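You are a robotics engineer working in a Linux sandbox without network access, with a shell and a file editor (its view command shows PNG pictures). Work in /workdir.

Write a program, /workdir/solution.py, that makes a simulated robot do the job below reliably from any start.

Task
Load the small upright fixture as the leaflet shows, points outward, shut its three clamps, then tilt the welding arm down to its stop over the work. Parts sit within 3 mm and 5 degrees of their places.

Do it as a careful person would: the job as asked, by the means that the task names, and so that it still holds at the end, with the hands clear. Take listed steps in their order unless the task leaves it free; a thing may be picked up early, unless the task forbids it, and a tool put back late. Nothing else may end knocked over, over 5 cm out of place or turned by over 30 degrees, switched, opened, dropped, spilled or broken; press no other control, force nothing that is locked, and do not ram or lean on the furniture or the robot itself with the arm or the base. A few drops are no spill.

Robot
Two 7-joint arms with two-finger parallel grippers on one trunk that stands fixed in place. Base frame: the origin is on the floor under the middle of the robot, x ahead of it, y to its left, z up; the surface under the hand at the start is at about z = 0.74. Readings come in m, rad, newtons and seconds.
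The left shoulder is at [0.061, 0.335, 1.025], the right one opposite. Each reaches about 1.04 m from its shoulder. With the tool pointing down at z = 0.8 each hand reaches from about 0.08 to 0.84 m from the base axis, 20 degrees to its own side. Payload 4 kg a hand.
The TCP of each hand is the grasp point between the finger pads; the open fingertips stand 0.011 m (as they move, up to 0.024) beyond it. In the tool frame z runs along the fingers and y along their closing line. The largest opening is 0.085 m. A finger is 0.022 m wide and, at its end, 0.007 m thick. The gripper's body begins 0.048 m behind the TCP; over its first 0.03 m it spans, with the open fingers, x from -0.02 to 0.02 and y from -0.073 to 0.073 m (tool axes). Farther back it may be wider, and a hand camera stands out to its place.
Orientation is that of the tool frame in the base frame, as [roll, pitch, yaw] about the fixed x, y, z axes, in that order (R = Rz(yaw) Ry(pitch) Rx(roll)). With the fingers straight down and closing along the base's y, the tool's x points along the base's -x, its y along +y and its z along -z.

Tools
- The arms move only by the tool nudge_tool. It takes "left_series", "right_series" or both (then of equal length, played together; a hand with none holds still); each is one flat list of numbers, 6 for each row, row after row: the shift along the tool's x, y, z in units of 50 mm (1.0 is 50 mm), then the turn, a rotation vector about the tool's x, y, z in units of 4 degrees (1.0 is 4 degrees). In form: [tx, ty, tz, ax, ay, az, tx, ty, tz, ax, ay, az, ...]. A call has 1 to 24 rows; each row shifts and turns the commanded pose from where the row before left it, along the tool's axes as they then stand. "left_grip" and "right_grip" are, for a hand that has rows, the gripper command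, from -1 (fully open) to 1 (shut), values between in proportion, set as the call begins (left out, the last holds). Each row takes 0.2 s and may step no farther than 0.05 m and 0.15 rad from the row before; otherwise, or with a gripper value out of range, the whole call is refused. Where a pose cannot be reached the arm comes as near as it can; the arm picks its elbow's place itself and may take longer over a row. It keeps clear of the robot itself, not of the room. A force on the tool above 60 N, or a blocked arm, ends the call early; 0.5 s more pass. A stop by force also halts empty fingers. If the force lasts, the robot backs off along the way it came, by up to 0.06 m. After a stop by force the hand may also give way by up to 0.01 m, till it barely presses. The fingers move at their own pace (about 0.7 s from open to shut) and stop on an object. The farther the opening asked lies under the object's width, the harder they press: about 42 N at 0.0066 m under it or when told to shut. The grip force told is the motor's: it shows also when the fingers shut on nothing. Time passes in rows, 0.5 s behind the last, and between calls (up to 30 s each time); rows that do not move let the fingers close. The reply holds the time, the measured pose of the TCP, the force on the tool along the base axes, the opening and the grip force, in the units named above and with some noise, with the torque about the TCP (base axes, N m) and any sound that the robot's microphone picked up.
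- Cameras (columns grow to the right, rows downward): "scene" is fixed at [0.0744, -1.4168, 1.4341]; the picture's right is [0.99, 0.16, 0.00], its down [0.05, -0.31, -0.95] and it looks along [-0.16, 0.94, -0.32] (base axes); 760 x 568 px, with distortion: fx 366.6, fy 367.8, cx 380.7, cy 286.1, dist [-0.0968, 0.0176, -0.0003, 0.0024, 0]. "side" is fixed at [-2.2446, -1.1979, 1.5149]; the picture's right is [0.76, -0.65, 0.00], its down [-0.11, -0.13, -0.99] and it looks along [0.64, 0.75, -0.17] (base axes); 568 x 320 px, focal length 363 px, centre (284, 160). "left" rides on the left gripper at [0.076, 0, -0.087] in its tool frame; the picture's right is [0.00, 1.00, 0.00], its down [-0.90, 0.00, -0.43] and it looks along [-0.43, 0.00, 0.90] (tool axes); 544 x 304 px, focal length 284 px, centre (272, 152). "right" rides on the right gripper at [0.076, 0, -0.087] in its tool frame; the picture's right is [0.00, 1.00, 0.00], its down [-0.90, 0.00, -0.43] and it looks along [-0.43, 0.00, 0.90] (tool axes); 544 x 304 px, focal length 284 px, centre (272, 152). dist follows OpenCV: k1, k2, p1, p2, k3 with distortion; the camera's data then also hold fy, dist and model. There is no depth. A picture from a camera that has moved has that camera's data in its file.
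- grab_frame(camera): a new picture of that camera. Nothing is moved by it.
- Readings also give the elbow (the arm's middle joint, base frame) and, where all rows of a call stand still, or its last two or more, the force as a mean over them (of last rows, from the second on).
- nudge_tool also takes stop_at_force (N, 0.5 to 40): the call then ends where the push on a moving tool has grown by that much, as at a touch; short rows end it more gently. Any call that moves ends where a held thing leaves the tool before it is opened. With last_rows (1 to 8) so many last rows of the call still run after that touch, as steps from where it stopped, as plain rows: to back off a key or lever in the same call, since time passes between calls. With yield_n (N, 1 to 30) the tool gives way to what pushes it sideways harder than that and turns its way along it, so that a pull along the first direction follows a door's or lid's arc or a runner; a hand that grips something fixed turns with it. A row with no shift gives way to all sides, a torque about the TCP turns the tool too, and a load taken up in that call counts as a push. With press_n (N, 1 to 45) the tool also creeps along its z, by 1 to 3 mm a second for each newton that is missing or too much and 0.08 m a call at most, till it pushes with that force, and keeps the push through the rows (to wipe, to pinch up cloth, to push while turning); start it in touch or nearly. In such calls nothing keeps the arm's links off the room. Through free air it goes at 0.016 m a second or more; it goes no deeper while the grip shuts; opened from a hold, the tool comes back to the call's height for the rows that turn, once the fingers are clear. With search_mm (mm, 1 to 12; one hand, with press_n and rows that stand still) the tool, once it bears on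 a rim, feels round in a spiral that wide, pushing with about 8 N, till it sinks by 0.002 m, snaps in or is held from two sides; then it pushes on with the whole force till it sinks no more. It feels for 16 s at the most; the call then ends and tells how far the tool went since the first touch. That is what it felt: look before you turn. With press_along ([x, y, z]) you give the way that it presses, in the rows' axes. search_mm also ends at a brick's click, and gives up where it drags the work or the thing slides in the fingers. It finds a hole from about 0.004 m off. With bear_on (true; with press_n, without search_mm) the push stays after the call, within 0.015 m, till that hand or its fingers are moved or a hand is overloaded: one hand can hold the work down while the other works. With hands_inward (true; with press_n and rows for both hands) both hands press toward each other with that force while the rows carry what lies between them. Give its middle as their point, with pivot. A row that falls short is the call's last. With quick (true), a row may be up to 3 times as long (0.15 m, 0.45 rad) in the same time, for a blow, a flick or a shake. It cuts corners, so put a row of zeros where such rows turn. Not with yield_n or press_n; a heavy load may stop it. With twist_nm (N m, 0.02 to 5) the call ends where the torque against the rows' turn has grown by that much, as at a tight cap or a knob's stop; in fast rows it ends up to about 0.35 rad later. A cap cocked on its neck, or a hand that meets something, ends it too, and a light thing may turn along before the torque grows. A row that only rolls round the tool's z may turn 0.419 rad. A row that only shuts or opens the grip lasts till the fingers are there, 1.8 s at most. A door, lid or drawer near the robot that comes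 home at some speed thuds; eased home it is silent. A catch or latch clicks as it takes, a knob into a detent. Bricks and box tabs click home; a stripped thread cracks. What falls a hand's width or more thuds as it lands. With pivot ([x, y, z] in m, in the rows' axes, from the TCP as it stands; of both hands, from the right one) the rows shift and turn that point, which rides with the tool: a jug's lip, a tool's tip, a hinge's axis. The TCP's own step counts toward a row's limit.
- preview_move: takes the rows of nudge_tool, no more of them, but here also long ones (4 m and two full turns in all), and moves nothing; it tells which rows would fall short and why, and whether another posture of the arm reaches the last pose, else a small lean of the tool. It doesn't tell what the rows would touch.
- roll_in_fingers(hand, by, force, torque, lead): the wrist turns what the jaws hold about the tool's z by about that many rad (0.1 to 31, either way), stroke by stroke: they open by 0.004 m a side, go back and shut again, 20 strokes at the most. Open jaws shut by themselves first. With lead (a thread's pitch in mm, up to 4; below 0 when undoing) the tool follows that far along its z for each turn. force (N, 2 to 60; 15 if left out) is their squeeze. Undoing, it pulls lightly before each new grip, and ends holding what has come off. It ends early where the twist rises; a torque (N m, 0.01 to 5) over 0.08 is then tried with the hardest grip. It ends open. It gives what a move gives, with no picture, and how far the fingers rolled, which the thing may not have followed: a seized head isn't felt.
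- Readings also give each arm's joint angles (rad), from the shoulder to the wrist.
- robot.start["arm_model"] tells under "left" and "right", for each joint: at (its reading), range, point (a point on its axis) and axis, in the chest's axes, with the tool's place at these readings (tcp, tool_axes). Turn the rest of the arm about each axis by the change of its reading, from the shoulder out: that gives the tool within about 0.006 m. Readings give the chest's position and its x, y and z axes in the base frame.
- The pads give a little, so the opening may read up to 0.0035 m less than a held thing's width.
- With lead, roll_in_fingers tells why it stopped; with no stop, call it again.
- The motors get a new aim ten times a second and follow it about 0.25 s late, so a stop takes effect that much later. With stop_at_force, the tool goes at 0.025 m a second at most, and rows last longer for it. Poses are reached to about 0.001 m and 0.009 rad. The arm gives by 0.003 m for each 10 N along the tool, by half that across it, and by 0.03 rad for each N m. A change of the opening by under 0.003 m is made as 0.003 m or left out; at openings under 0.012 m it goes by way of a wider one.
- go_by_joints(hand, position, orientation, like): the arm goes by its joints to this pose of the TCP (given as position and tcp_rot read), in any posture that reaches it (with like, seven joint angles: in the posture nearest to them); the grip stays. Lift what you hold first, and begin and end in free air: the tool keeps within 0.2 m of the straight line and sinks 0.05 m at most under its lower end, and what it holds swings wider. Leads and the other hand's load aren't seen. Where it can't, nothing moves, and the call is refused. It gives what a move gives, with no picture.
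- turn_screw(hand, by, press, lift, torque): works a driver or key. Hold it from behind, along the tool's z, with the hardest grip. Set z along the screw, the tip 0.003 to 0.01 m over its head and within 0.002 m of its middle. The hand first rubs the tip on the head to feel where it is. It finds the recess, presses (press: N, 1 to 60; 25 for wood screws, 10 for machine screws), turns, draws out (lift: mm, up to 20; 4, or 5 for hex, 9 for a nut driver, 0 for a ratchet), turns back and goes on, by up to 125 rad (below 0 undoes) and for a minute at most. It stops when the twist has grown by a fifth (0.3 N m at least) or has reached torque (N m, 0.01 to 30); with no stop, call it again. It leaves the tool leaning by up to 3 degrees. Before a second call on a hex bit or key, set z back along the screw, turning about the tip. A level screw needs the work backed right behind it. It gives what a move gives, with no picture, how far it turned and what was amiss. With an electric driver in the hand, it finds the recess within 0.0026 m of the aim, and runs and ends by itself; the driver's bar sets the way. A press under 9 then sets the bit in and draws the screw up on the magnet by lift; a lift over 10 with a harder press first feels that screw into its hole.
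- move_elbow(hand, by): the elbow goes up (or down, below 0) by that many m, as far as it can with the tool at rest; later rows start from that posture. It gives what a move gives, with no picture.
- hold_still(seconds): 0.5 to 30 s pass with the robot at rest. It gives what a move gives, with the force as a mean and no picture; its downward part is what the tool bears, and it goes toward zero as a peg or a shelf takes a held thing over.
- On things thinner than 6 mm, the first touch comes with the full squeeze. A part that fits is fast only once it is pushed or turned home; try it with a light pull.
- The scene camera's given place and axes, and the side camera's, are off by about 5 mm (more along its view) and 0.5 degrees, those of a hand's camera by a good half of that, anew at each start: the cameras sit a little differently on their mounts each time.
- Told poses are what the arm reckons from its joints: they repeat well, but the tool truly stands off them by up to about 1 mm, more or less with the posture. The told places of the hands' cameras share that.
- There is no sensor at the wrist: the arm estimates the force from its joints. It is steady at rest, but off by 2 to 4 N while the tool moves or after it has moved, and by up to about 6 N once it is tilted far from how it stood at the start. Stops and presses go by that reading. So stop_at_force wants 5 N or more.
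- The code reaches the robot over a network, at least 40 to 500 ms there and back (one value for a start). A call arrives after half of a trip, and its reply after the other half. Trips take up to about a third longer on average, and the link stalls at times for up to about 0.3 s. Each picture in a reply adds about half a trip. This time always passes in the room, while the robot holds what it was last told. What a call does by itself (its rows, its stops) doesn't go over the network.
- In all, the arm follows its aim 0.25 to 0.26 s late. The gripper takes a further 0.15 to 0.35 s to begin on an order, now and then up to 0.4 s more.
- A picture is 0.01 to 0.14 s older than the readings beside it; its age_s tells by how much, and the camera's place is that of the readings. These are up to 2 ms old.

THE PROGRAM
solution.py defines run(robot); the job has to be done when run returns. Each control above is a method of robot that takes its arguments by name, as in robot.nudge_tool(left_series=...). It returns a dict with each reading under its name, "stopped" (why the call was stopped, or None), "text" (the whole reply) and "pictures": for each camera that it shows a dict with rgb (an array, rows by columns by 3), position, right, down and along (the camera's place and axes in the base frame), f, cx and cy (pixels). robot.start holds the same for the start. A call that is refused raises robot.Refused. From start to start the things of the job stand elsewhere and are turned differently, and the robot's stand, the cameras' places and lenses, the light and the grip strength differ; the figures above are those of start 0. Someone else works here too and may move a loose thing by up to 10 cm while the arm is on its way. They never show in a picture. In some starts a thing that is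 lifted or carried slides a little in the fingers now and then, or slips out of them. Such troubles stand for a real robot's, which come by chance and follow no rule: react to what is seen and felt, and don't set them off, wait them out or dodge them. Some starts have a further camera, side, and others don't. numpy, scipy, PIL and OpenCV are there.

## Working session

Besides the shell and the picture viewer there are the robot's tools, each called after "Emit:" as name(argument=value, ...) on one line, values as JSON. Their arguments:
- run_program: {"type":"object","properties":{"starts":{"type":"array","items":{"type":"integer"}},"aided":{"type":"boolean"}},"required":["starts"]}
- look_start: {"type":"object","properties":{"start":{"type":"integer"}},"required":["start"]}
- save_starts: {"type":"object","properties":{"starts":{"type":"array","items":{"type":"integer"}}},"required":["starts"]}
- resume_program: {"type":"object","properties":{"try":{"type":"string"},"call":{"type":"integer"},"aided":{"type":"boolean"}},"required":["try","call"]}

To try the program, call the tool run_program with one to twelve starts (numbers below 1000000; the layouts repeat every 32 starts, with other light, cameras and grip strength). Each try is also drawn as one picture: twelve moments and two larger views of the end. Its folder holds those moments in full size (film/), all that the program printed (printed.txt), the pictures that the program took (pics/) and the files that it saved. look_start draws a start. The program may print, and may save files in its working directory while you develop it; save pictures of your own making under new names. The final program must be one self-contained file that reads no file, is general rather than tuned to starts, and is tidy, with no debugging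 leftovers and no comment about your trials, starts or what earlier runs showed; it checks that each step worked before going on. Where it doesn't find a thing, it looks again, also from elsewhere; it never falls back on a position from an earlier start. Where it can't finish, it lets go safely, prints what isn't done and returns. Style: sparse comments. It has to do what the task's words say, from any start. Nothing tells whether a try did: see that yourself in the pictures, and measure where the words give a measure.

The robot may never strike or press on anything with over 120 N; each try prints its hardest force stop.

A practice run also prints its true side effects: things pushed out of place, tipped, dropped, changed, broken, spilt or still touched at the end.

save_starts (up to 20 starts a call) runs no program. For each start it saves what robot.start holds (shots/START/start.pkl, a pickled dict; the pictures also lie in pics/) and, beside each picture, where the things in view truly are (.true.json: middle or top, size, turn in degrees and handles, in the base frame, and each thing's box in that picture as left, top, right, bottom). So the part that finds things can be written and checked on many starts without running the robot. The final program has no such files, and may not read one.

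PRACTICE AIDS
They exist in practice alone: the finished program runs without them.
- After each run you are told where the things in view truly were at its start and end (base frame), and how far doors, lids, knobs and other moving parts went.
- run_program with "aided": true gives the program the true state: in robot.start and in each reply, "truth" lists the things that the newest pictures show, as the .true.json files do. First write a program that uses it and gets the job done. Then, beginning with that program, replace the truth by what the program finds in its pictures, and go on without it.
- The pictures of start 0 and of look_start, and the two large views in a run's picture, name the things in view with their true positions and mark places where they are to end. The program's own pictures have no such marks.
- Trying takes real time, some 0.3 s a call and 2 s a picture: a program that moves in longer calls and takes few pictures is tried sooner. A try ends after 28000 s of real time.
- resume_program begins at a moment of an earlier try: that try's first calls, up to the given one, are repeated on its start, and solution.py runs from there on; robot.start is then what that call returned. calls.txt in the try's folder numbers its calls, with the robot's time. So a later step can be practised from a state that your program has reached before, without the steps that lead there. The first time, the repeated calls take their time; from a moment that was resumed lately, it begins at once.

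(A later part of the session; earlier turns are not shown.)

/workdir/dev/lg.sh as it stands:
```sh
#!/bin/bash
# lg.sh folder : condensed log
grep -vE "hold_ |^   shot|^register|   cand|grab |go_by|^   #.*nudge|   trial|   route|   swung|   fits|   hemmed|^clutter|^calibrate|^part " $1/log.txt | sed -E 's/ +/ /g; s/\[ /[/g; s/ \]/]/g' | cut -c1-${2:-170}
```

Emit:
run_program(starts=[111,112,113,114,115,116,117,128,129,130,131,132], aided=true)

```text
start 111: the program ran to its end; ended at 839 s after 375 calls; force stops 0; side effects: none; picture: runs/025_start111/film.png
truly, at the start (base frame, m): spigot foot middle [0.33, -0.253, 0.751], turned 68.0 degrees; pointed upright middle [0.422, 0.07, 0.752], turned -79.0 degrees; spigot foot middle [0.346, -0.363, 0.751], turned -150.0 degrees; pointed upright middle [0.499, 0.168, 0.752], turned -101.0 degrees; short cross tube middle [0.326, -0.093, 0.75], turned 72.0 degrees; right fixture clamp lever middle [0.395, -0.279, 0.892], turned to 98.0 degrees (shut 0.0, open 98.0); right fixture clamp plunger middle [0.436, -0.263, 0.892], slid to 0.0121 (shut -0.001, open 0.014); left fixture clamp lever middle [0.395, -0.011, 0.892], turned to 98.0 degrees (shut 0.0, open 98.0); left fixture clamp plunger middle [0.436, -0.027, 0.892], slid to 0.0121 (shut -0.001, open 0.014); welding arm middle [0.559, -0.137, 0.932], turned to 0.0 degrees (shut 0.0, open 50.0); middle fixture clamp lever middle [0.376, -0.145, 0.862], turned to 98.0 degrees (shut 0.0, open 98.0); middle fixture clamp plunger middle [0.392, -0.145, 0.822], slid to 0.0121 (shut -0.001, open 0.014); star nut middle [0.535, 0.23, 0.751], turned -90.0 degrees; clamp bridge middle [0.415, 0.238, 0.748], turned -90.0 degrees; clamp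 bridge middle [0.415, 0.295, 0.748], turned -90.0 degrees; star nut middle [0.535, 0.295, 0.751], turned -90.0 degrees
truly, at the end (base frame, m): spigot foot middle [0.435, -0.22, 0.781], turned 90.0 degrees; pointed upright middle [0.435, -0.22, 0.869], turned 90.0 degrees; spigot foot middle [0.435, -0.07, 0.781], turned -90.0 degrees; pointed upright middle [0.434, -0.07, 0.868], turned -90.0 degrees; short cross tube middle [0.432, -0.146, 0.82], turned 90.0 degrees; locating peg middle [0.355, 0.685, 0.772], turned -90.0 degrees
truly, parts that move: right fixture clamp lever turns from 0 (shut) to 98 (open) degrees: 98 at the start, -0 to 98 on the way, -0 at the end; right fixture clamp plunger slides from -1 (shut) to 14 (open) mm: 12.1 at the start, 0 to 12.1 on the way, 0 at the end; left fixture clamp lever turns from 0 (shut) to 98 (open) degrees: 98 at the start, -0 to 98 on the way, -0 at the end; left fixture clamp plunger slides from -1 (shut) to 14 (open) mm: 12.1 at the start, 0 to 12.1 on the way, 0 at the end; welding arm turns from 0 (shut) to 50 (open) degrees: 0 at the start, 0 to 50 on the way, 50 at the end; middle fixture clamp lever turns from 0 (shut) to 98 (open) degrees: 98 at the start, -0 to 98 on the way, -0 at the end; middle fixture clamp plunger slides from -1 (shut) to 14 (open) mm: 12.1 at the start, 0 to 12.1 on the way, 0 at the end
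The fixture is loaded and clamped, the welding arm is down.

start 112: the program ran to its end; ended at 1027 s after 444 calls; force stops 0; side effects: none; picture: runs/025_start112/film.png
truly, at the start (base frame, m): spigot foot middle [0.441, -0.262, 0.751], turned -131.0 degrees; pointed upright middle [0.569, 0.153, 0.752], turned -100.0 degrees; spigot foot middle [0.616, -0.237, 0.751], turned 112.0 degrees; pointed upright middle [0.516, 0.244, 0.752], turned -81.0 degrees; short cross tube middle [0.374, 0.033, 0.75], turned 107.0 degrees; left fixture clamp lever middle [0.445, 0.089, 0.892], turned to 98.0 degrees (shut 0.0, open 98.0); left fixture clamp plunger middle [0.486, 0.073, 0.892], slid to 0.0121 (shut -0.001, open 0.014); right fixture clamp lever middle [0.445, -0.179, 0.892], turned to 98.0 degrees (shut 0.0, open 98.0); right fixture clamp plunger middle [0.486, -0.162, 0.892], slid to 0.0121 (shut -0.001, open 0.014); middle fixture clamp lever middle [0.426, -0.045, 0.862], turned to 98.0 degrees (shut 0.0, open 98.0); welding arm middle [0.609, -0.037, 0.932], turned to 0.0 degrees (shut 0.0, open 50.0); middle fixture clamp plunger middle [0.442, -0.045, 0.822], slid to 0.0121 (shut -0.001, open 0.014); clamp bridge middle [0.465, 0.338, 0.748], turned -90.0 degrees; star nut middle [0.585, 0.33, 0.751], turned -90.0 degrees; clamp bridge middle [0.465, 0.395, 0.748], turned -90.0 degrees; star nut middle [0.585, 0.395, 0.751], turned -90.0 degrees
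truly, at the end (base frame, m): spigot foot middle [0.485, -0.12, 0.781], turned -90.0 degrees; pointed upright middle [0.485, -0.12, 0.869], turned 90.0 degrees; spigot foot middle [0.485, 0.031, 0.781], turned 180.0 degrees; pointed upright middle [0.485, 0.03, 0.869], turned -90.0 degrees; short cross tube middle [0.482, -0.044, 0.82], turned 90.0 degrees
truly, parts that move: left fixture clamp lever turns from 0 (shut) to 98 (open) degrees: 98 at the start, -0 to 98 on the way, -0 at the end; left fixture clamp plunger slides from -1 (shut) to 14 (open) mm: 12.1 at the start, 0 to 12.1 on the way, 0 at the end; right fixture clamp lever turns from 0 (shut) to 98 (open) degrees: 98 at the start, -0 to 98 on the way, -0 at the end; right fixture clamp plunger slides from -1 (shut) to 14 (open) mm: 12.1 at the start, 0 to 12.1 on the way, 0 at the end; middle fixture clamp lever turns from 0 (shut) to 98 (open) degrees: 98 at the start, -0 to 98 on the way, -0 at the end; welding arm turns from 0 (shut) to 50 (open) degrees: 0 at the start, 0 to 50 on the way, 50 at the end; middle fixture clamp plunger slides from -1 (shut) to 14 (open) mm: 12.1 at the start, 0 to 12.1 on the way, 0 at the end
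load the right upright: the upright slipped out
The fixture is loaded and clamped, the welding arm is down.

start 113: the program ran to its end; ended at 1023 s after 460 calls; force stops 0; side effects: none; picture: runs/025_start113/film.png
truly, at the start (base frame, m): spigot foot middle [0.429, -0.237, 0.751], turned 160.0 degrees; pointed upright middle [0.543, 0.16, 0.752], turned -84.0 degrees; spigot foot middle [0.686, -0.286, 0.751], turned -19.0 degrees; pointed upright middle [0.629, 0.245, 0.752], turned -93.0 degrees; short cross tube middle [0.41, 0.05, 0.75], turned 91.0 degrees; right fixture clamp lever middle [0.495, -0.179, 0.892], turned to 98.0 degrees (shut 0.0, open 98.0); right fixture clamp plunger middle [0.536, -0.162, 0.892], slid to 0.0121 (shut -0.001, open 0.014); left fixture clamp lever middle [0.495, 0.089, 0.892], turned to 98.0 degrees (shut 0.0, open 98.0); middle fixture clamp lever middle [0.476, -0.045, 0.862], turned to 98.0 degrees (shut 0.0, open 98.0); left fixture clamp plunger middle [0.536, 0.073, 0.892], slid to 0.0121 (shut -0.001, open 0.014); middle fixture clamp plunger middle [0.492, -0.045, 0.822], slid to 0.0121 (shut -0.001, open 0.014); welding arm middle [0.659, -0.037, 0.932], turned to 0.0 degrees (shut 0.0, open 50.0); clamp bridge middle [0.515, 0.338, 0.748], turned -90.0 degrees; clamp bridge middle [0.515, 0.395, 0.748], turned -90.0 degrees; star nut middle [0.635, 0.33, 0.751], turned -90.0 degrees
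truly, at the end (base frame, m): pointed upright middle [0.535, -0.12, 0.868], turned 90.0 degrees; spigot foot middle [0.535, 0.031, 0.781], turned -90.0 degrees; pointed upright middle [0.535, 0.03, 0.869], turned -90.0 degrees; short cross tube middle [0.532, -0.044, 0.82], turned 90.0 degrees
truly, parts that move: right fixture clamp lever turns from 0 (shut) to 98 (open) degrees: 98 at the start, -0 to 98 on the way, -0 at the end; right fixture clamp plunger slides from -1 (shut) to 14 (open) mm: 12.1 at the start, 0 to 12.1 on the way, 0 at the end; left fixture clamp lever turns from 0 (shut) to 98 (open) degrees: 98 at the start, -0 to 98 on the way, -0 at the end; middle fixture clamp lever turns from 0 (shut) to 98 (open) degrees: 98 at the start, -0 to 98 on the way, -0 at the end; left fixture clamp plunger slides from -1 (shut) to 14 (open) mm: 12.1 at the start, 0 to 12.1 on the way, 0 at the end; middle fixture clamp plunger slides from -1 (shut) to 14 (open) mm: 12.1 at the start, 0 to 12.1 on the way, 0 at the end; welding arm turns from 0 (shut) to 50 (open) degrees: 0 at the start, 0 to 50 on the way, 50 at the end
load the right foot: the foot slipped out
load the right upright: the upright slipped out
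load the right upright: the upright slipped out
The fixture is loaded and clamped, the welding arm is down.

start 114: the program ran to its end; ended at 1116 s after 497 calls; force stops 0; side effects: none; picture: runs/025_start114/film.png
truly, at the start (base frame, m): spigot foot middle [0.695, -0.543, 0.751], turned -105.0 degrees; pointed upright middle [0.605, -0.133, 0.752], turned -76.0 degrees; spigot foot middle [0.478, -0.532, 0.751], turned 23.0 degrees; pointed upright middle [0.602, -0.037, 0.752], turned -85.0 degrees; short cross tube middle [0.483, -0.34, 0.75], turned -114.0 degrees; left fixture clamp lever middle [0.545, -0.211, 0.892], turned to 98.0 degrees (shut 0.0, open 98.0); left fixture clamp plunger middle [0.586, -0.227, 0.892], slid to 0.0121 (shut -0.001, open 0.014); middle fixture clamp lever middle [0.526, -0.345, 0.862], turned to 98.0 degrees (shut 0.0, open 98.0); clamp bridge middle [0.565, 0.038, 0.748], turned -90.0 degrees; right fixture clamp lever middle [0.546, -0.479, 0.892], turned to 98.0 degrees (shut 0.0, open 98.0); clamp bridge middle [0.565, 0.095, 0.748], turned -90.0 degrees; middle fixture clamp plunger middle [0.543, -0.345, 0.822], slid to 0.0121 (shut -0.001, open 0.014); welding arm middle [0.709, -0.337, 0.932], turned to 0.0 degrees (shut 0.0, open 50.0); right fixture clamp plunger middle [0.586, -0.462, 0.892], slid to 0.0121 (shut -0.001, open 0.014); star nut middle [0.685, 0.03, 0.751], turned -90.0 degrees; star nut middle [0.685, 0.095, 0.751], turned -90.0 degrees
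truly, at the end (base frame, m): spigot foot middle [0.585, -0.269, 0.781], turned -90.0 degrees; pointed upright middle [0.584, -0.42, 0.869], turned 90.0 degrees; spigot foot middle [0.585, -0.42, 0.781], turned 90.0 degrees; pointed upright middle [0.585, -0.269, 0.869], turned -91.0 degrees; short cross tube middle [0.582, -0.345, 0.82], turned -90.0 degrees
truly, parts that move: left fixture clamp lever turns from 0 (shut) to 98 (open) degrees: 98 at the start, -0 to 98 on the way, -0 at the end; left fixture clamp plunger slides from -1 (shut) to 14 (open) mm: 12.1 at the start, 0 to 12.1 on the way, 0 at the end; middle fixture clamp lever turns from 0 (shut) to 98 (open) degrees: 98 at the start, -0 to 98 on the way, -0 at the end; right fixture clamp lever turns from 0 (shut) to 98 (open) degrees: 98 at the start, -0 to 98 on the way, -0 at the end; middle fixture clamp plunger slides from -1 (shut) to 14 (open) mm: 12.1 at the start, 0 to 12.1 on the way, 0 at the end; welding arm turns from 0 (shut) to 50 (open) degrees: 0 at the start, 0 to 50 on the way, 50 at the end; right fixture clamp plunger slides from -1 (shut) to 14 (open) mm: 12.1 at the start, 0 to 12.1 on the way, 0 at the end
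load the left foot: the foot slipped out
load the left upright: the upright is not where it was
The fixture is loaded and clamped, the welding arm is down.

start 115: the program ran to its end; ended at 1005 s after 427 calls; force stops 0; side effects: none; picture: runs/025_start115/film.png
truly, at the start (base frame, m): spigot foot middle [0.431, -0.248, 0.751], turned -125.0 degrees; pointed upright middle [0.504, 0.12, 0.752], turned -78.0 degrees; spigot foot middle [0.646, -0.313, 0.751], turned 20.0 degrees; pointed upright middle [0.565, 0.206, 0.752], turned -81.0 degrees; short cross tube middle [0.422, -0.121, 0.75], turned 106.0 degrees; left fixture clamp lever middle [0.495, 0.039, 0.892], turned to 98.0 degrees (shut 0.0, open 98.0); right fixture clamp lever middle [0.495, -0.229, 0.892], turned to 98.0 degrees (shut 0.0, open 98.0); right fixture clamp plunger middle [0.536, -0.212, 0.892], slid to 0.0121 (shut -0.001, open 0.014); left fixture clamp plunger middle [0.536, 0.023, 0.892], slid to 0.0121 (shut -0.001, open 0.014); middle fixture clamp lever middle [0.476, -0.095, 0.862], turned to 98.0 degrees (shut 0.0, open 98.0); welding arm middle [0.659, -0.087, 0.932], turned to 0.0 degrees (shut 0.0, open 50.0); middle fixture clamp plunger middle [0.492, -0.095, 0.822], slid to 0.0121 (shut -0.001, open 0.014)
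truly, at the end (base frame, m): spigot foot middle [0.535, -0.17, 0.781], turned -90.0 degrees; pointed upright middle [0.535, -0.17, 0.869], turned 90.0 degrees; spigot foot middle [0.535, -0.019, 0.781], turned 0.0 degrees; pointed upright middle [0.534, -0.02, 0.868], turned -90.0 degrees; short cross tube middle [0.532, -0.095, 0.82], turned 90.0 degrees
truly, parts that move: left fixture clamp lever turns from 0 (shut) to 98 (open) degrees: 98 at the start, -0 to 98 on the way, -0 at the end; right fixture clamp lever turns from 0 (shut) to 98 (open) degrees: 98 at the start, -0 to 98 on the way, -0 at the end; right fixture clamp plunger slides from -1 (shut) to 14 (open) mm: 12.1 at the start, 0 to 12.1 on the way, 0 at the end; left fixture clamp plunger slides from -1 (shut) to 14 (open) mm: 12.1 at the start, 0 to 12.1 on the way, 0 at the end; middle fixture clamp lever turns from 0 (shut) to 98 (open) degrees: 98 at the start, -0 to 98 on the way, -0 at the end; welding arm turns from 0 (shut) to 50 (open) degrees: 0 at the start, 0 to 50 on the way, 50 at the end; middle fixture clamp plunger slides from -1 (shut) to 14 (open) mm: 12.1 at the start, 0 to 12.1 on the way, 0 at the end
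load the left upright: the upright slipped out
The fixture is loaded and clamped, the welding arm is down.

start 116: the program ran to its end; ended at 833 s after 403 calls; force stops 0; side effects: none; picture: runs/025_start116/film.png
truly, at the start (base frame, m): spigot foot middle [0.749, -0.245, 0.751], turned 120.0 degrees; pointed upright middle [0.555, 0.192, 0.752], turned -93.0 degrees; spigot foot middle [0.485, -0.287, 0.751], turned -20.0 degrees; pointed upright middle [0.567, 0.25, 0.752], turned -85.0 degrees; short cross tube middle [0.498, 0.039, 0.75], turned -106.0 degrees; right fixture clamp lever middle [0.545, -0.179, 0.892], turned to 98.0 degrees (shut 0.0, open 98.0); right fixture clamp plunger middle [0.586, -0.162, 0.892], slid to 0.0121 (shut -0.001, open 0.014); left fixture clamp lever middle [0.545, 0.089, 0.892], turned to 98.0 degrees (shut 0.0, open 98.0); left fixture clamp plunger middle [0.586, 0.073, 0.892], slid to 0.0121 (shut -0.001, open 0.014); middle fixture clamp lever middle [0.526, -0.045, 0.862], turned to 98.0 degrees (shut 0.0, open 98.0); middle fixture clamp plunger middle [0.542, -0.045, 0.822], slid to 0.0121 (shut -0.001, open 0.014); welding arm middle [0.709, -0.037, 0.932], turned to 0.0 degrees (shut 0.0, open 50.0); clamp bridge middle [0.565, 0.338, 0.748], turned -90.0 degrees
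truly, at the end (base frame, m): pointed upright middle [0.584, -0.12, 0.869], turned 90.0 degrees; spigot foot middle [0.585, -0.12, 0.781], turned 0.0 degrees; pointed upright middle [0.584, 0.03, 0.868], turned -90.0 degrees; short cross tube middle [0.582, -0.045, 0.82], turned -90.0 degrees
truly, parts that move: right fixture clamp lever turns from 0 (shut) to 98 (open) degrees: 98 at the start, -0 to 98 on the way, -0 at the end; right fixture clamp plunger slides from -1 (shut) to 14 (open) mm: 12.1 at the start, 0 to 12.1 on the way, 0 at the end; left fixture clamp lever turns from 0 (shut) to 98 (open) degrees: 98 at the start, -0 to 98 on the way, -0 at the end; left fixture clamp plunger slides from -1 (shut) to 14 (open) mm: 12.1 at the start, 0 to 12.1 on the way, 0 at the end; middle fixture clamp lever turns from 0 (shut) to 98 (open) degrees: 98 at the start, -0 to 98 on the way, -0 at the end; middle fixture clamp plunger slides from -1 (shut) to 14 (open) mm: 12.1 at the start, 0 to 12.1 on the way, 0 at the end; welding arm turns from 0 (shut) to 50 (open) degrees: 0 at the start, 0 to 50 on the way, 50 at the end
The fixture is loaded and clamped, the welding arm is down.

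start 117: the program ran to its end; ended at 1318 s after 619 calls; force stops 0; side effects: none; picture: runs/025_start117/film.png
truly, at the start (base frame, m): spigot foot middle [0.426, -0.327, 0.751], turned -144.0 degrees; pointed upright middle [0.465, 0.126, 0.752], turned -90.0 degrees; spigot foot middle [0.583, -0.31, 0.751], turned 67.0 degrees; pointed upright middle [0.44, 0.19, 0.752], turned -96.0 degrees; short cross tube middle [0.374, -0.04, 0.75], turned -66.0 degrees; right fixture clamp lever middle [0.445, -0.229, 0.892], turned to 98.0 degrees (shut 0.0, open 98.0); right fixture clamp plunger middle [0.486, -0.212, 0.892], slid to 0.0121 (shut -0.001, open 0.014); left fixture clamp lever middle [0.445, 0.039, 0.892], turned to 98.0 degrees (shut 0.0, open 98.0); left fixture clamp plunger middle [0.486, 0.023, 0.892], slid to 0.0121 (shut -0.001, open 0.014); welding arm middle [0.609, -0.087, 0.932], turned to 0.0 degrees (shut 0.0, open 50.0); middle fixture clamp lever middle [0.426, -0.095, 0.862], turned to 98.0 degrees (shut 0.0, open 98.0); middle fixture clamp plunger middle [0.442, -0.095, 0.822], slid to 0.0121 (shut -0.001, open 0.014); clamp bridge middle [0.465, 0.288, 0.748], turned -90.0 degrees; star nut middle [0.585, 0.28, 0.751], turned -90.0 degrees; clamp bridge middle [0.465, 0.345, 0.748], turned -90.0 degrees; star nut middle [0.585, 0.345, 0.751], turned -90.0 degrees
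truly, at the end (base frame, m): spigot foot middle [0.485, -0.17, 0.781], turned -90.0 degrees; pointed upright middle [0.485, -0.17, 0.869], turned 90.0 degrees; spigot foot middle [0.485, -0.02, 0.781], turned 90.0 degrees; pointed upright middle [0.484, -0.02, 0.869], turned -90.0 degrees; short cross tube middle [0.482, -0.095, 0.82], turned -90.0 degrees
truly, parts that move: right fixture clamp lever turns from 0 (shut) to 98 (open) degrees: 98 at the start, -0 to 98 on the way, -0 at the end; right fixture clamp plunger slides from -1 (shut) to 14 (open) mm: 12.1 at the start, 0 to 12.1 on the way, 0 at the end; left fixture clamp lever turns from 0 (shut) to 98 (open) degrees: 98 at the start, -0 to 98 on the way, -0 at the end; left fixture clamp plunger slides from -1 (shut) to 14 (open) mm: 12.1 at the start, 0 to 12.1 on the way, 0 at the end; welding arm turns from 0 (shut) to 50 (open) degrees: 0 at the start, 0 to 50 on the way, 50 at the end; middle fixture clamp lever turns from 0 (shut) to 98 (open) degrees: 98 at the start, -0 to 98 on the way, -0 at the end; middle fixture clamp plunger slides from -1 (shut) to 14 (open) mm: 12.1 at the start, -0 to 12.1 on the way, 0 at the end
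load the right upright: the upright slipped out
load the right upright: the upright slipped out
load the left upright: the upright slipped out
load the cross tube: the cross tube is not where it was
The fixture is loaded and clamped, the welding arm is down.

start 128: the program ran to its end; ended at 1027 s after 474 calls; force stops 0; side effects: none; picture: runs/025_start128/film.png
truly, at the start (base frame, m): spigot foot middle [0.288, -0.319, 0.751], turned -101.0 degrees; pointed upright middle [0.374, 0.133, 0.752], turned -88.0 degrees; spigot foot middle [0.536, -0.324, 0.751], turned 168.0 degrees; pointed upright middle [0.381, 0.19, 0.752], turned -92.0 degrees; short cross tube middle [0.31, -0.179, 0.75], turned -90.0 degrees; right fixture clamp plunger middle [0.386, -0.212, 0.892], slid to 0.0121 (shut -0.001, open 0.014); left fixture clamp lever middle [0.345, 0.039, 0.892], turned to 98.0 degrees (shut 0.0, open 98.0); right fixture clamp lever middle [0.345, -0.229, 0.892], turned to 98.0 degrees (shut 0.0, open 98.0); left fixture clamp plunger middle [0.386, 0.023, 0.892], slid to 0.0121 (shut -0.001, open 0.014); welding arm middle [0.509, -0.087, 0.932], turned to 0.0 degrees (shut 0.0, open 50.0); middle fixture clamp lever middle [0.326, -0.095, 0.862], turned to 98.0 degrees (shut 0.0, open 98.0); middle fixture clamp plunger middle [0.342, -0.095, 0.822], slid to 0.0121 (shut -0.001, open 0.014); leaflet middle [0.74, -0.098, 1.013], turned -90.0 degrees
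truly, at the end (base frame, m): spigot foot middle [0.385, -0.17, 0.781], turned -90.0 degrees; pointed upright middle [0.385, -0.17, 0.869], turned 90.0 degrees; spigot foot middle [0.385, -0.019, 0.781], turned -180.0 degrees; pointed upright middle [0.384, -0.02, 0.869], turned -90.0 degrees; short cross tube middle [0.382, -0.095, 0.82], turned -90.0 degrees
truly, parts that move: right fixture clamp plunger slides from -1 (shut) to 14 (open) mm: 12.1 at the start, 0 to 12.1 on the way, 0 at the end; left fixture clamp lever turns from 0 (shut) to 98 (open) degrees: 98 at the start, -0 to 98 on the way, -0 at the end; right fixture clamp lever turns from 0 (shut) to 98 (open) degrees: 98 at the start, -0 to 98 on the way, -0 at the end; left fixture clamp plunger slides from -1 (shut) to 14 (open) mm: 12.1 at the start, 0 to 12.1 on the way, 0 at the end; welding arm turns from 0 (shut) to 50 (open) degrees: 0 at the start, 0 to 50 on the way, 50 at the end; middle fixture clamp lever turns from 0 (shut) to 98 (open) degrees: 98 at the start, -0 to 98 on the way, -0 at the end; middle fixture clamp plunger slides from -1 (shut) to 14 (open) mm: 12.1 at the start, 0 to 12.1 on the way, 0 at the end
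load the left foot: the foot is not where it was
The fixture is loaded and clamped, the welding arm is down.

start 129: the program ran to its end; ended at 900 s after 405 calls; force stops 0; side effects: none; picture: runs/025_start129/film.png
truly, at the start (base frame, m): spigot foot middle [0.351, -0.346, 0.751], turned 37.0 degrees; pointed upright middle [0.358, 0.114, 0.752], turned -87.0 degrees; spigot foot middle [0.556, -0.221, 0.751], turned 10.0 degrees; pointed upright middle [0.366, 0.191, 0.752], turned -103.0 degrees; short cross tube middle [0.283, 0.012, 0.75], turned -98.0 degrees; right fixture clamp plunger middle [0.386, -0.212, 0.892], slid to 0.0121 (shut -0.001, open 0.014); right fixture clamp lever middle [0.345, -0.229, 0.892], turned to 98.0 degrees (shut 0.0, open 98.0); left fixture clamp plunger middle [0.386, 0.023, 0.892], slid to 0.0121 (shut -0.001, open 0.014); left fixture clamp lever middle [0.345, 0.039, 0.892], turned to 98.0 degrees (shut 0.0, open 98.0); welding arm middle [0.509, -0.087, 0.932], turned to 0.0 degrees (shut 0.0, open 50.0); middle fixture clamp lever middle [0.326, -0.095, 0.862], turned to 98.0 degrees (shut 0.0, open 98.0); middle fixture clamp plunger middle [0.342, -0.095, 0.822], slid to 0.0121 (shut -0.001, open 0.014); star nut middle [0.485, 0.28, 0.751], turned -90.0 degrees; clamp bridge middle [0.365, 0.288, 0.748], turned -90.0 degrees; leaflet middle [0.744, -0.095, 1.013], turned -90.0 degrees; star nut middle [0.485, 0.345, 0.751], turned -90.0 degrees
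truly, at the end (base frame, m): spigot foot middle [0.385, -0.02, 0.781], turned -90.0 degrees; pointed upright middle [0.384, -0.17, 0.869], turned 90.0 degrees; spigot foot middle [0.385, -0.17, 0.781], turned 90.0 degrees; pointed upright middle [0.384, -0.02, 0.868], turned -90.0 degrees; short cross tube middle [0.382, -0.096, 0.82], turned -90.0 degrees; locating peg middle [0.305, 0.735, 0.772], turned -90.0 degrees; locating peg middle [0.353, 0.735, 0.772], turned -90.0 degrees
truly, parts that move: right fixture clamp plunger slides from -1 (shut) to 14 (open) mm: 12.1 at the start, 0 to 12.1 on the way, 0 at the end; right fixture clamp lever turns from 0 (shut) to 98 (open) degrees: 98 at the start, -0 to 98 on the way, -0 at the end; left fixture clamp plunger slides from -1 (shut) to 14 (open) mm: 12.1 at the start, 0 to 12.1 on the way, 0 at the end; left fixture clamp lever turns from 0 (shut) to 98 (open) degrees: 98 at the start, -0 to 98 on the way, -0 at the end; welding arm turns from 0 (shut) to 50 (open) degrees: 0 at the start, 0 to 50 on the way, 50 at the end; middle fixture clamp lever turns from 0 (shut) to 98 (open) degrees: 98 at the start, -0 to 98 on the way, -0 at the end; middle fixture clamp plunger slides from -1 (shut) to 14 (open) mm: 12.1 at the start, 0 to 12.1 on the way, 0 at the end
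load the right foot: the foot is not where it was
The fixture is loaded and clamped, the welding arm is down.

start 130: the program ran to its end; ended at 1501 s after 747 calls; force stops 0; side effects: none; picture: runs/025_start130/film.png
truly, at the start (base frame, m): spigot foot middle [0.658, -0.472, 0.751], turned 41.0 degrees; pointed upright middle [0.624, -0.187, 0.752], turned -95.0 degrees; spigot foot middle [0.493, -0.618, 0.751], turned -136.0 degrees; pointed upright middle [0.55, -0.114, 0.752], turned -99.0 degrees; short cross tube middle [0.431, -0.392, 0.75], turned 92.0 degrees; right fixture clamp lever middle [0.496, -0.529, 0.892], turned to 98.0 degrees (shut 0.0, open 98.0); middle fixture clamp lever middle [0.476, -0.395, 0.862], turned to 98.0 degrees (shut 0.0, open 98.0); right fixture clamp plunger middle [0.536, -0.512, 0.892], slid to 0.0121 (shut -0.001, open 0.014); left fixture clamp lever middle [0.495, -0.261, 0.892], turned to 98.0 degrees (shut 0.0, open 98.0); left fixture clamp plunger middle [0.536, -0.277, 0.892], slid to 0.0121 (shut -0.001, open 0.014); middle fixture clamp plunger middle [0.493, -0.395, 0.822], slid to 0.0121 (shut -0.001, open 0.014); welding arm middle [0.659, -0.387, 0.932], turned to 0.0 degrees (shut 0.0, open 50.0); clamp bridge middle [0.515, -0.012, 0.748], turned -90.0 degrees; clamp bridge middle [0.515, 0.045, 0.748], turned -90.0 degrees
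truly, at the end (base frame, m): spigot foot middle [0.535, -0.319, 0.781], turned 0.0 degrees; pointed upright middle [0.535, -0.47, 0.868], turned 90.0 degrees; spigot foot middle [0.535, -0.47, 0.781], turned -180.0 degrees; pointed upright middle [0.535, -0.32, 0.869], turned -90.0 degrees; short cross tube middle [0.532, -0.394, 0.82], turned 90.0 degrees; right fixture clamp lever middle [0.521, -0.581, 0.892], turned to -0.0 degrees (shut 0.0, open 98.0)
truly, parts that move: right fixture clamp lever turns from 0 (shut) to 98 (open) degrees: 98 at the start, -0 to 98 on the way, -0 at the end; middle fixture clamp lever turns from 0 (shut) to 98 (open) degrees: 98 at the start, -0 to 98 on the way, -0 at the end; right fixture clamp plunger slides from -1 (shut) to 14 (open) mm: 12.1 at the start, 0 to 12.1 on the way, 0 at the end; left fixture clamp lever turns from 0 (shut) to 98 (open) degrees: 98 at the start, -0 to 98 on the way, -0 at the end; left fixture clamp plunger slides from -1 (shut) to 14 (open) mm: 12.1 at the start, 0 to 12.1 on the way, 0 at the end; middle fixture clamp plunger slides from -1 (shut) to 14 (open) mm: 12.1 at the start, 0 to 12.1 on the way, 0 at the end; welding arm turns from 0 (shut) to 50 (open) degrees: 0 at the start, 0 to 50 on the way, 50 at the end
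load the right upright: the upright does not go home
load the right upright: the upright is not where it was
load the right upright: nothing bears the part
The fixture is loaded and clamped, the welding arm is down.

start 131: the program ran to its end; ended at 849 s after 372 calls; force stops 0; side effects: none; picture: runs/025_start131/film.png
truly, at the start (base frame, m): spigot foot middle [0.354, -0.252, 0.751], turned 50.0 degrees; pointed upright middle [0.398, 0.162, 0.752], turned -87.0 degrees; spigot foot middle [0.578, -0.215, 0.751], turned -45.0 degrees; pointed upright middle [0.444, 0.241, 0.752], turned -98.0 degrees; short cross tube middle [0.324, -0.004, 0.75], turned 82.0 degrees; left fixture clamp lever middle [0.395, 0.089, 0.892], turned to 98.0 degrees (shut 0.0, open 98.0); left fixture clamp plunger middle [0.436, 0.073, 0.892], slid to 0.0121 (shut -0.001, open 0.014); right fixture clamp plunger middle [0.436, -0.162, 0.892], slid to 0.0121 (shut -0.001, open 0.014); right fixture clamp lever middle [0.395, -0.179, 0.892], turned to 98.0 degrees (shut 0.0, open 98.0); welding arm middle [0.559, -0.037, 0.932], turned to 0.0 degrees (shut 0.0, open 50.0); middle fixture clamp lever middle [0.376, -0.045, 0.862], turned to 98.0 degrees (shut 0.0, open 98.0); middle fixture clamp plunger middle [0.392, -0.045, 0.822], slid to 0.0121 (shut -0.001, open 0.014); clamp bridge middle [0.415, 0.338, 0.748], turned -90.0 degrees; star nut middle [0.535, 0.33, 0.751], turned -90.0 degrees; clamp bridge middle [0.415, 0.395, 0.748], turned -90.0 degrees; leaflet middle [0.794, -0.045, 1.013], turned -90.0 degrees
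truly, at the end (base frame, m): spigot foot middle [0.435, -0.12, 0.781], turned 90.0 degrees; pointed upright middle [0.434, -0.12, 0.869], turned 90.0 degrees; spigot foot middle [0.435, 0.031, 0.781], turned -90.0 degrees; pointed upright middle [0.435, 0.03, 0.869], turned -90.0 degrees; short cross tube middle [0.432, -0.045, 0.82], turned 90.0 degrees
truly, parts that move: left fixture clamp lever turns from 0 (shut) to 98 (open) degrees: 98 at the start, -0 to 98 on the way, -0 at the end; left fixture clamp plunger slides from -1 (shut) to 14 (open) mm: 12.1 at the start, 0 to 12.1 on the way, 0 at the end; right fixture clamp plunger slides from -1 (shut) to 14 (open) mm: 12.1 at the start, 0 to 12.1 on the way, 0 at the end; right fixture clamp lever turns from 0 (shut) to 98 (open) degrees: 98 at the start, -0 to 98 on the way, -0 at the end; welding arm turns from 0 (shut) to 50 (open) degrees: 0 at the start, 0 to 50 on the way, 50 at the end; middle fixture clamp lever turns from 0 (shut) to 98 (open) degrees: 98 at the start, -0 to 98 on the way, -0 at the end; middle fixture clamp plunger slides from -1 (shut) to 14 (open) mm: 12.1 at the start, 0 to 12.1 on the way, 0 at the end
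load the right upright: the upright is not where it was
The fixture is loaded and clamped, the welding arm is down.

start 132: the program ran to its end; ended at 1096 s after 459 calls; force stops 0; side effects: none; picture: runs/025_start132/film.png
truly, at the start (base frame, m): spigot foot middle [0.606, -0.154, 0.751], turned 120.0 degrees; pointed upright middle [0.362, 0.179, 0.752], turned -90.0 degrees; spigot foot middle [0.301, -0.263, 0.751], turned -168.0 degrees; pointed upright middle [0.372, 0.245, 0.752], turned -99.0 degrees; short cross tube middle [0.5, 0.133, 0.75], turned 102.0 degrees; welding arm middle [0.509, -0.037, 0.932], turned to 0.0 degrees (shut 0.0, open 50.0); right fixture clamp plunger middle [0.386, -0.163, 0.892], slid to 0.0121 (shut -0.001, open 0.014); right fixture clamp lever middle [0.345, -0.179, 0.892], turned to 98.0 degrees (shut 0.0, open 98.0); left fixture clamp plunger middle [0.386, 0.073, 0.892], slid to 0.0121 (shut -0.001, open 0.014); left fixture clamp lever middle [0.345, 0.089, 0.892], turned to 98.0 degrees (shut 0.0, open 98.0); middle fixture clamp lever middle [0.326, -0.045, 0.862], turned to 98.0 degrees (shut 0.0, open 98.0); middle fixture clamp plunger middle [0.342, -0.045, 0.822], slid to 0.0121 (shut -0.001, open 0.014); leaflet middle [0.744, -0.045, 1.013], turned -90.0 degrees; star nut middle [0.485, 0.33, 0.751], turned -90.0 degrees; clamp bridge middle [0.365, 0.338, 0.748], turned -90.0 degrees; star nut middle [0.485, 0.395, 0.751], turned -90.0 degrees
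truly, at the end (base frame, m): spigot foot middle [0.385, -0.12, 0.781], turned 90.0 degrees; pointed upright middle [0.384, -0.12, 0.869], turned 90.0 degrees; spigot foot middle [0.385, 0.03, 0.781], turned 180.0 degrees; pointed upright middle [0.384, 0.03, 0.869], turned -90.0 degrees; short cross tube middle [0.382, -0.044, 0.82], turned 90.0 degrees; locating peg middle [0.305, 0.785, 0.772], turned -90.0 degrees
truly, parts that move: welding arm turns from 0 (shut) to 50 (open) degrees: 0 at the start, 0 to 50 on the way, 50 at the end; right fixture clamp plunger slides from -1 (shut) to 14 (open) mm: 12.1 at the start, 0 to 12.1 on the way, 0 at the end; right fixture clamp lever turns from 0 (shut) to 98 (open) degrees: 98 at the start, -0 to 98 on the way, -0 at the end; left fixture clamp plunger slides from -1 (shut) to 14 (open) mm: 12.1 at the start, 0 to 12.1 on the way, 0 at the end; left fixture clamp lever turns from 0 (shut) to 98 (open) degrees: 98 at the start, -0 to 98 on the way, -0 at the end; middle fixture clamp lever turns from 0 (shut) to 98 (open) degrees: 98 at the start, -0 to 98 on the way, -0 at the end; middle fixture clamp plunger slides from -1 (shut) to 14 (open) mm: 12.1 at the start, 0 to 12.1 on the way, 0 at the end
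load the right foot: the foot slipped out
load the left upright: the upright is not where it was
The fixture is loaded and clamped, the welding arm is down.
```

```bash
cd /workdir; grep -n "SETBACK" runs/025_start130/log.txt; bash dev/lg.sh runs/025_start130 190 | awk '/PICK right upright/{f=1} f' | head -130
```

```text
652:SETBACK the upright does not go home 
697:SETBACK the upright is not where it was
818:SETBACK nothing bears the part 
PICK right upright right None 0 [107.7 206.3 28.1] [-0. 15. -4.8] [140. 196. 0.] [-0. -0. -60.]
 searched 343
 searched 909
locate upright [0.06 -1.47 -7.63 -0.26 0.01 -0.1] 0.81 81 [10, 23, 24, 25, 24, 24, 23, 24, 24, 25, 24] 0.1 [-10.7 214.9 12.3] [-81.7 89.9 -86.3] ERR [-7.6 -0.5 0.3 0.4 90.]
 searched 596
 searched 559
 searched 543
 searched 54
 chain 46 [('right', array([140., 196., 0.]), 5.1), ('right', array([-0., -76., 35.]), 7.9)]
PICK right upright right None 0 [100. 206. 28.] [-0.1 15. -4.6] [140. 196. 0.] [-0. -0. -60.]
 searched 1359
locate upright [0.12 -0.11 -0. -0.03 -0.02 -0.09] 0.81 80 [24, 24, 24, 24, 24, 22, 24, 22, 24, 24, 24] 0.09 [-10.7 214.8 12.2] [-79. 89.8 -83.5] ERR [-7.6 -0.5 0.3 0.5 90.]
 searched 903
locate upright [-0.03 0.82 -0.82 0.08 0.03 -0.02] 0.75 27 [7, 7, 6, 4, 6, 4, 5, 6, 6, 4, 5] 0 [-11.5 215.6 12.2] [-86.6 89.8 -91.2] ERR [-8.4 0.2 0.2 0.4 90.]
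hold [-0.19 0.4 0.51] [0.24 -0.6 -0.06] ERR [-8.1 -0.7 -0.9 -0. 90.]
PUT right upright right None 0 [100. 206. 28.] [-0.1 15. -4.6] [140. 196. 0.] [-0. -0. -60.]
hold [-0.43 -0.47 1.43] [-0.31 -1.12 0.06] ERR [-3. -0.9 -6.4 0.3 2.]
lowered to -4.69
 searched 596
 searched 579
 chain 20 [('right', array([-0., -76., 35.]), 8.0)]
PICK right upright right right upright 0 [143.3 190.8 161.6] [-0. -0. 120.] [-0.3 -75.9 34.8] [-0. -0. 180.]
 searched 485
locate upright [-1.66 4.28 -0. -0.04 -0.08 -0.5] 0.9 56 [5, 21, 22, 22, 23, 6, 1, 4, 9, 11, 9] 0 [143.2 199.6 -0.] [-0. -0.1 -60.5] ERR [0.7 -2.2 -0.1 -0.5 0.]
 searched 339
locate upright [-0.81 -1.12 -0.02 0.04 0.12 -3.98] 0.7 62 [12, 12, -1, -3, 12, -1, 5, 6, 3, -7, 3] 0 [141.8 199.8 -0.] [0. 0. -64.5] ERR [-0.6 -2.3 -0.1 -4.5 0.]
hold [-1.84 -0.13 1.87] [-0.18 0.31 -0.14] ERR [-3. 0.3 -3.1 -0.2 0.]
PUT right upright right right upright 0 [143.3 190.8 161.6] [-0. -0. 120.] [-0.3 -75.9 34.8] [-0. -0. 180.]
hold [-0.72 -0. 0.37] [-0.13 -0.15 -0.05] ERR [-1.1 -1.2 -0.3 -0.3 0.]
hold [-0.34 0.06 0.52] [-0.14 -0.4 -0.04] ERR [-3.9 0.2 -1.8 0.1 0.]
lowered to 17.94
hold [-0.55 -0.04 -0.49] [0.1 -10.27 -0.1] ERR [-5.3 0. 0.2 -0.1 9.]
lowered to 10.47
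hold [-0.31 -0.07 -0.81] [0.08 -11.47 -0.15] ERR [-4.8 -0.4 -0.3 -0. 11.]
lowered to 21.87
hold [0.6 0.03 -0.37] [0.08 -6.83 -0.16] ERR [-3.8 0. -1.7 -0.4 8.]
lowered to 13.44
hold [-0.35 -0.13 -0.66] [0.33 -11.01 -0.22] ERR [-7.5 -0.5 -0.2 -0.3 10.]
lowered to 23.93
hold [0.13 0.01 0.35] [0.03 -1.96 -0.07] ERR [4.2 -0.4 -0.4 -0.2 16.]
lowered to 24.06
hold [1.05 -0. -1.] [-0.04 -0.04 -0.08] ERR [2.9 -0.8 -0.5 -0.7 13.]
SETBACK the upright does not go home 
 searched 308
 searched 478
 chain 20 [('right', array([156., -124., 0.]), 4.5), ('right', array([-0., -76., 35.]), 5.4)]
PUT right upright right None 0 [-18.3 -77.6 223.9] [0. -41.3 0.6] [156. -124. 0.] [-0. -0. -150.]
hold [-0.31 0.06 0.22] [-0.12 0.38 -0.06] ERR [4.7 5.3 -3.8 -0.2 14.]
lowered to -2.77
 searched 308
 chain 10 [('right', array([-0., -76., 35.]), 5.2)]
PICK right upright right right upright 0 [145.6 -130.1 159.6] [0. -24. 30.] [-0.3 -75.9 34.8] [-0. -0. 180.]
 searched 290
locate upright [10.17 -5.05 0. 0.03 0.02 -83.92] 0.18 40 [-19, -13, -14, -14, -15, -13, -14, -21, -16, -21, -23] 0 [145.1 -124.5 0.] [0. 0. 126.1] ERR [-40.4 -42.4 79.9 -114.5 90.]
SETBACK the upright is not where it was
 searched 9
 searched 212
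 searched 137
 chain 25 [('right', array([188., -188., 0.]), 8.5), ('right', array([-0., -76., 35.]), 5.1)]
PICK right upright right None 0 [165. -95. 26.1] [0. 0. -129.9] [188. -188. 0.] [-0. -0. -150.]
locate upright [-0.08 7.6 10.26 0.16 0.01 -0.01] 0.65 80 [-10, 12, -8, 8, 6, -4, 7, 4, -1, 3, -23] 0.14 [126.1 -153.4 12.4] [48.7 -90. -178.4] ERR [-0.6 -0.7 0.4 -179.7 90.]
 searched 262
 searched 324
 searched 288
 searched 82
 chain 42 [('right', array([199., -50., 12.]), 6.4), ('right', array([156., -124., 0.]), 5.5), ('right', array([-0., -76., 35.]), 5.4)]
PICK right upright right None 0 [177.3 -91.9 26.1] [-0. -0. 50.3] [199. -49.5 12.5] [63.4 -90. -3.4]
locate upright [-0.14 -2.04 -2.34 -0.48 0.06 0.05] 0.87 79 [21, 27, 29, 28, 29, 26, 20, 13, 15, 20, 21] 0.14 [123.1 -153.9 12.3] [-25.8 -89.9 -104.4] ERR [-3.1 -1.7 0.4 179.8 90.]
 searched 315
locate upright [-0.05 -2.36 1.08 0.19 0.01 -0.03] 0.78 30 [4, 8, 6, 7, 5, 7, 5, 6, 7, 6, 4] 0 [122. -151.5 12.2] [-5.9 -89.9 -124.1] ERR [-4.5 0.8 0.4 180. 90.]
hold [0.33 0.06 6.34] [0.01 -1.62 -0.01] ERR [-4. 0.8 -7.4 179.8 90.]
PUT right upright right None 0 [177.3 -91.9 26.1] [-0. -0. 50.3] [199. -49.5 12.5] [63.4 -90. -3.4]
hold [0.33 0.2 6.6] [0.12 -1.23 0.03] ERR [-0.1 1. -13.5 -179.8 88.]
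SETBACK nothing bears the part 
 searched 262
 searched 317
 searched 222
 searched 150
 searched 324
 chain 51 [('right', array([199., -50., 12.]), 4.6), ('right', array([156., -124., 0.]), 6.0), ('right', array([-0., -76., 35.]), 5.7)]
PUT right upright right None 0 [159.2 -118. 17.] [-0.2 -2.9 -120.2] [199. -49.5 12.5] [63.4 -90. -3.4]
hold [-0.67 -0.04 1.45] [-0.06 1.64 -0.] ERR [-2.1 0.6 -4.3 179.8 90.]
lowered to -4.34
 searched 262
 searched 326
 searched 288
 searched 544
 chain 41 [('right', array([156., -124., 0.]), 6.0), ('right', array([-0., -76., 35.]), 5.7)]
PICK right upright right None 0 [141. -149.9 28.5] [-0. 28. -120.] [156. -124. 0.] [-0. -0. -120.]
locate upright [-0.08 -2.69 -0.27 -0.08 0. -0.] 0.73 71 [13, 7, 17, 6, 16, 12, -6, 16, 13, 15, 14] 0.15 [201.5 -50.5 12.4] [49.1 -90. 10.8] ERR [-0. -0. 0.4 179.9 90.]
 searched 99
locate upright [-0.06 1.92 0.01 0.42 -0.01 0.02] 0.98 26 [12, 11, 12, 11, 12, 11, 12, 10, 10, 11, 13] 0 [199.9 -49.5 12.4] [-118.2 -90. 178.5] ERR [-1.1 0.6 0.4 -179.7 90.]
hold [-1.17 -0. 2.03] [-0. 1.97 0.] ERR [-1.8 0.3 -3.2 -179.6 90.]
PUT right upright right None 0 [141. -149.9 28.5] [-0. 28. -120.] [156. -124. 0.] [-0. -0. -120.]
hold [0.26 0.21 -0.45] [-0.02 -0.26 -0.02] ERR [0. 0.3 -0.2 -0.2 3.]
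lowered to 1.05
 searched 262
 chain 10 [('right', array([-0., -76., 35.]), 5.4)]
PICK right upright right right upright 0 [150.3 -134.9 159.6] [-0. -24. 60.] [-0.3 -75.9 34.8] [-0. -0. 180.]
 searched 254
locate upright [4.51 1.18 -0.02 -0.11 0.03 0.55] 0.88 55 [11, 21, 17, 17, 13, 9, 16, 12, 8, 16, 1] 0 [155.4 -128.5 -0.] [-0.1 0. -119.5] ERR [0. -1.6 -0.1 0.5 0.]
 searched 333
locate upright [0.91 -2.5 -0.3 -0.49 0.18 4.3] 0.77 70 [12, 16, 15, 12, 16, 19, 11, 10, 10, 8, 5] 0 [152.8 -128. -0.3] [-0.6 0.2 -115.2] ERR [-2. -1.7 -0.4 4.8 0.]
hold [-0.56 -0.13 0.38] [0.22 0.35 -0.04] ERR [-2.4 -1.1 -1.7 -0.3 1.]
PUT right upright right right upright 0 [150.3 -134.9 159.6] [-0. -24. 60.] [-0.3 -75.9 34.8] [-0. -0. 180.]
hold [-0.39 -0.14 0.3] [0.14 -0.33 -0.04] ERR [-2.9 -0.7 0.1 0.3 1.]
hold [-0.56 0.08 0.66] [-0.11 -0.1 -0.07] ERR [-1.8 -0. -2.2 0.3 1.]
lowered to 21.27
hold [-1.6 0.19 1.84] [-0.15 -3.68 0.03] ERR [-1.4 -0.1 -3.1 0. 2.]
lowered to 15.37
hold [0.28 0.1 -0.42] [-0.09 -3.14 -0.05] ERR [-0.9 -0.6 -2.2 0. 3.]
lowered to 3.31
locate upright [4.77 0.75 0.96 -0.35 -0.57 -3.86] 0.88 81 [9, 30, 29, 11, 19, 11, 11, 11, 31, 27] 0 [-5.8 -75.3 35.8] [-0.3 -0.6 176.1] ERR [-4.4 -0.9 -0.3 -3.9 0.]
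slot right upright [-4.91 -0.68 0.95] 3.91993517020039
 searched 165
 searched 36
 chain 22 [('right', array([12., 276., 0.]), 4.3), ('right', array([-0., 76., 35.]), 4.3)]
PICK left upright right None 0 [33.7 278.1 28.3] [-0. 15.1 -9.2] [12. 276. 0.] [-0. -0. -30.]
locate upright [0.07 -2.42 -8.38 -0.51 0. -0.05] 0.82 82 [9, 27, 20, 25, 19, 21, 23, 14, 17, 19, 26] 0.12 [-84.6 294.8 12.6] [-124.3 89.9 -133.] ERR [-8.3 -0.1 0.6 0.3 90.]
 searched 165
 searched 36
 chain 20 [('right', array([-4., 276., 0.]), 3.7), ('right', array([-0., 76., 35.]), 3.9)]
PICK left upright right None 0 [25.2 278. 28.2] [-0.1 15.1 -8.7] [-4. 276. 0.] [-0. -0. -30.]
 searched 63
locate upright [0.07 -0.01 -0.04 0.08 -0. -0.04] 0.82 81 [24, 24, 20, 20, 22, 23, 26, 20, 22, 23, 25] 0.12 [-84.7 294.8 12.6] [-113.6 89.9 -122.3] ERR [-8.3 -0.2 0.5 0.2 90.]
 searched 72
locate upright [-0.02 1.1 0.2 0.09 -0. -0.03] 0.79 26 [8, 7, 7, 6, 7, 7, 6, 6, 6, 7, 9] 0 [-84.3 295.8 12.6] [-108.5 89.8 -117.3] ERR [-8. 0.7 0.5 0.2 90.]
hold [-0.15 0.38 0.39] [0.23 -0.46 -0.06] ERR [-7.9 -0.1 -0.6 -0. 90.]
PUT left upright right None 0 [25.2 278. 28.2] [-0.1 15.1 -8.7] [-4. 276. 0.] [-0. -0. -30.]
hold [0.03 -0.06 -0.1] [-0.15 -0. 0.] ERR [-6.3 -1.1 -1.5 1. 1.]
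```

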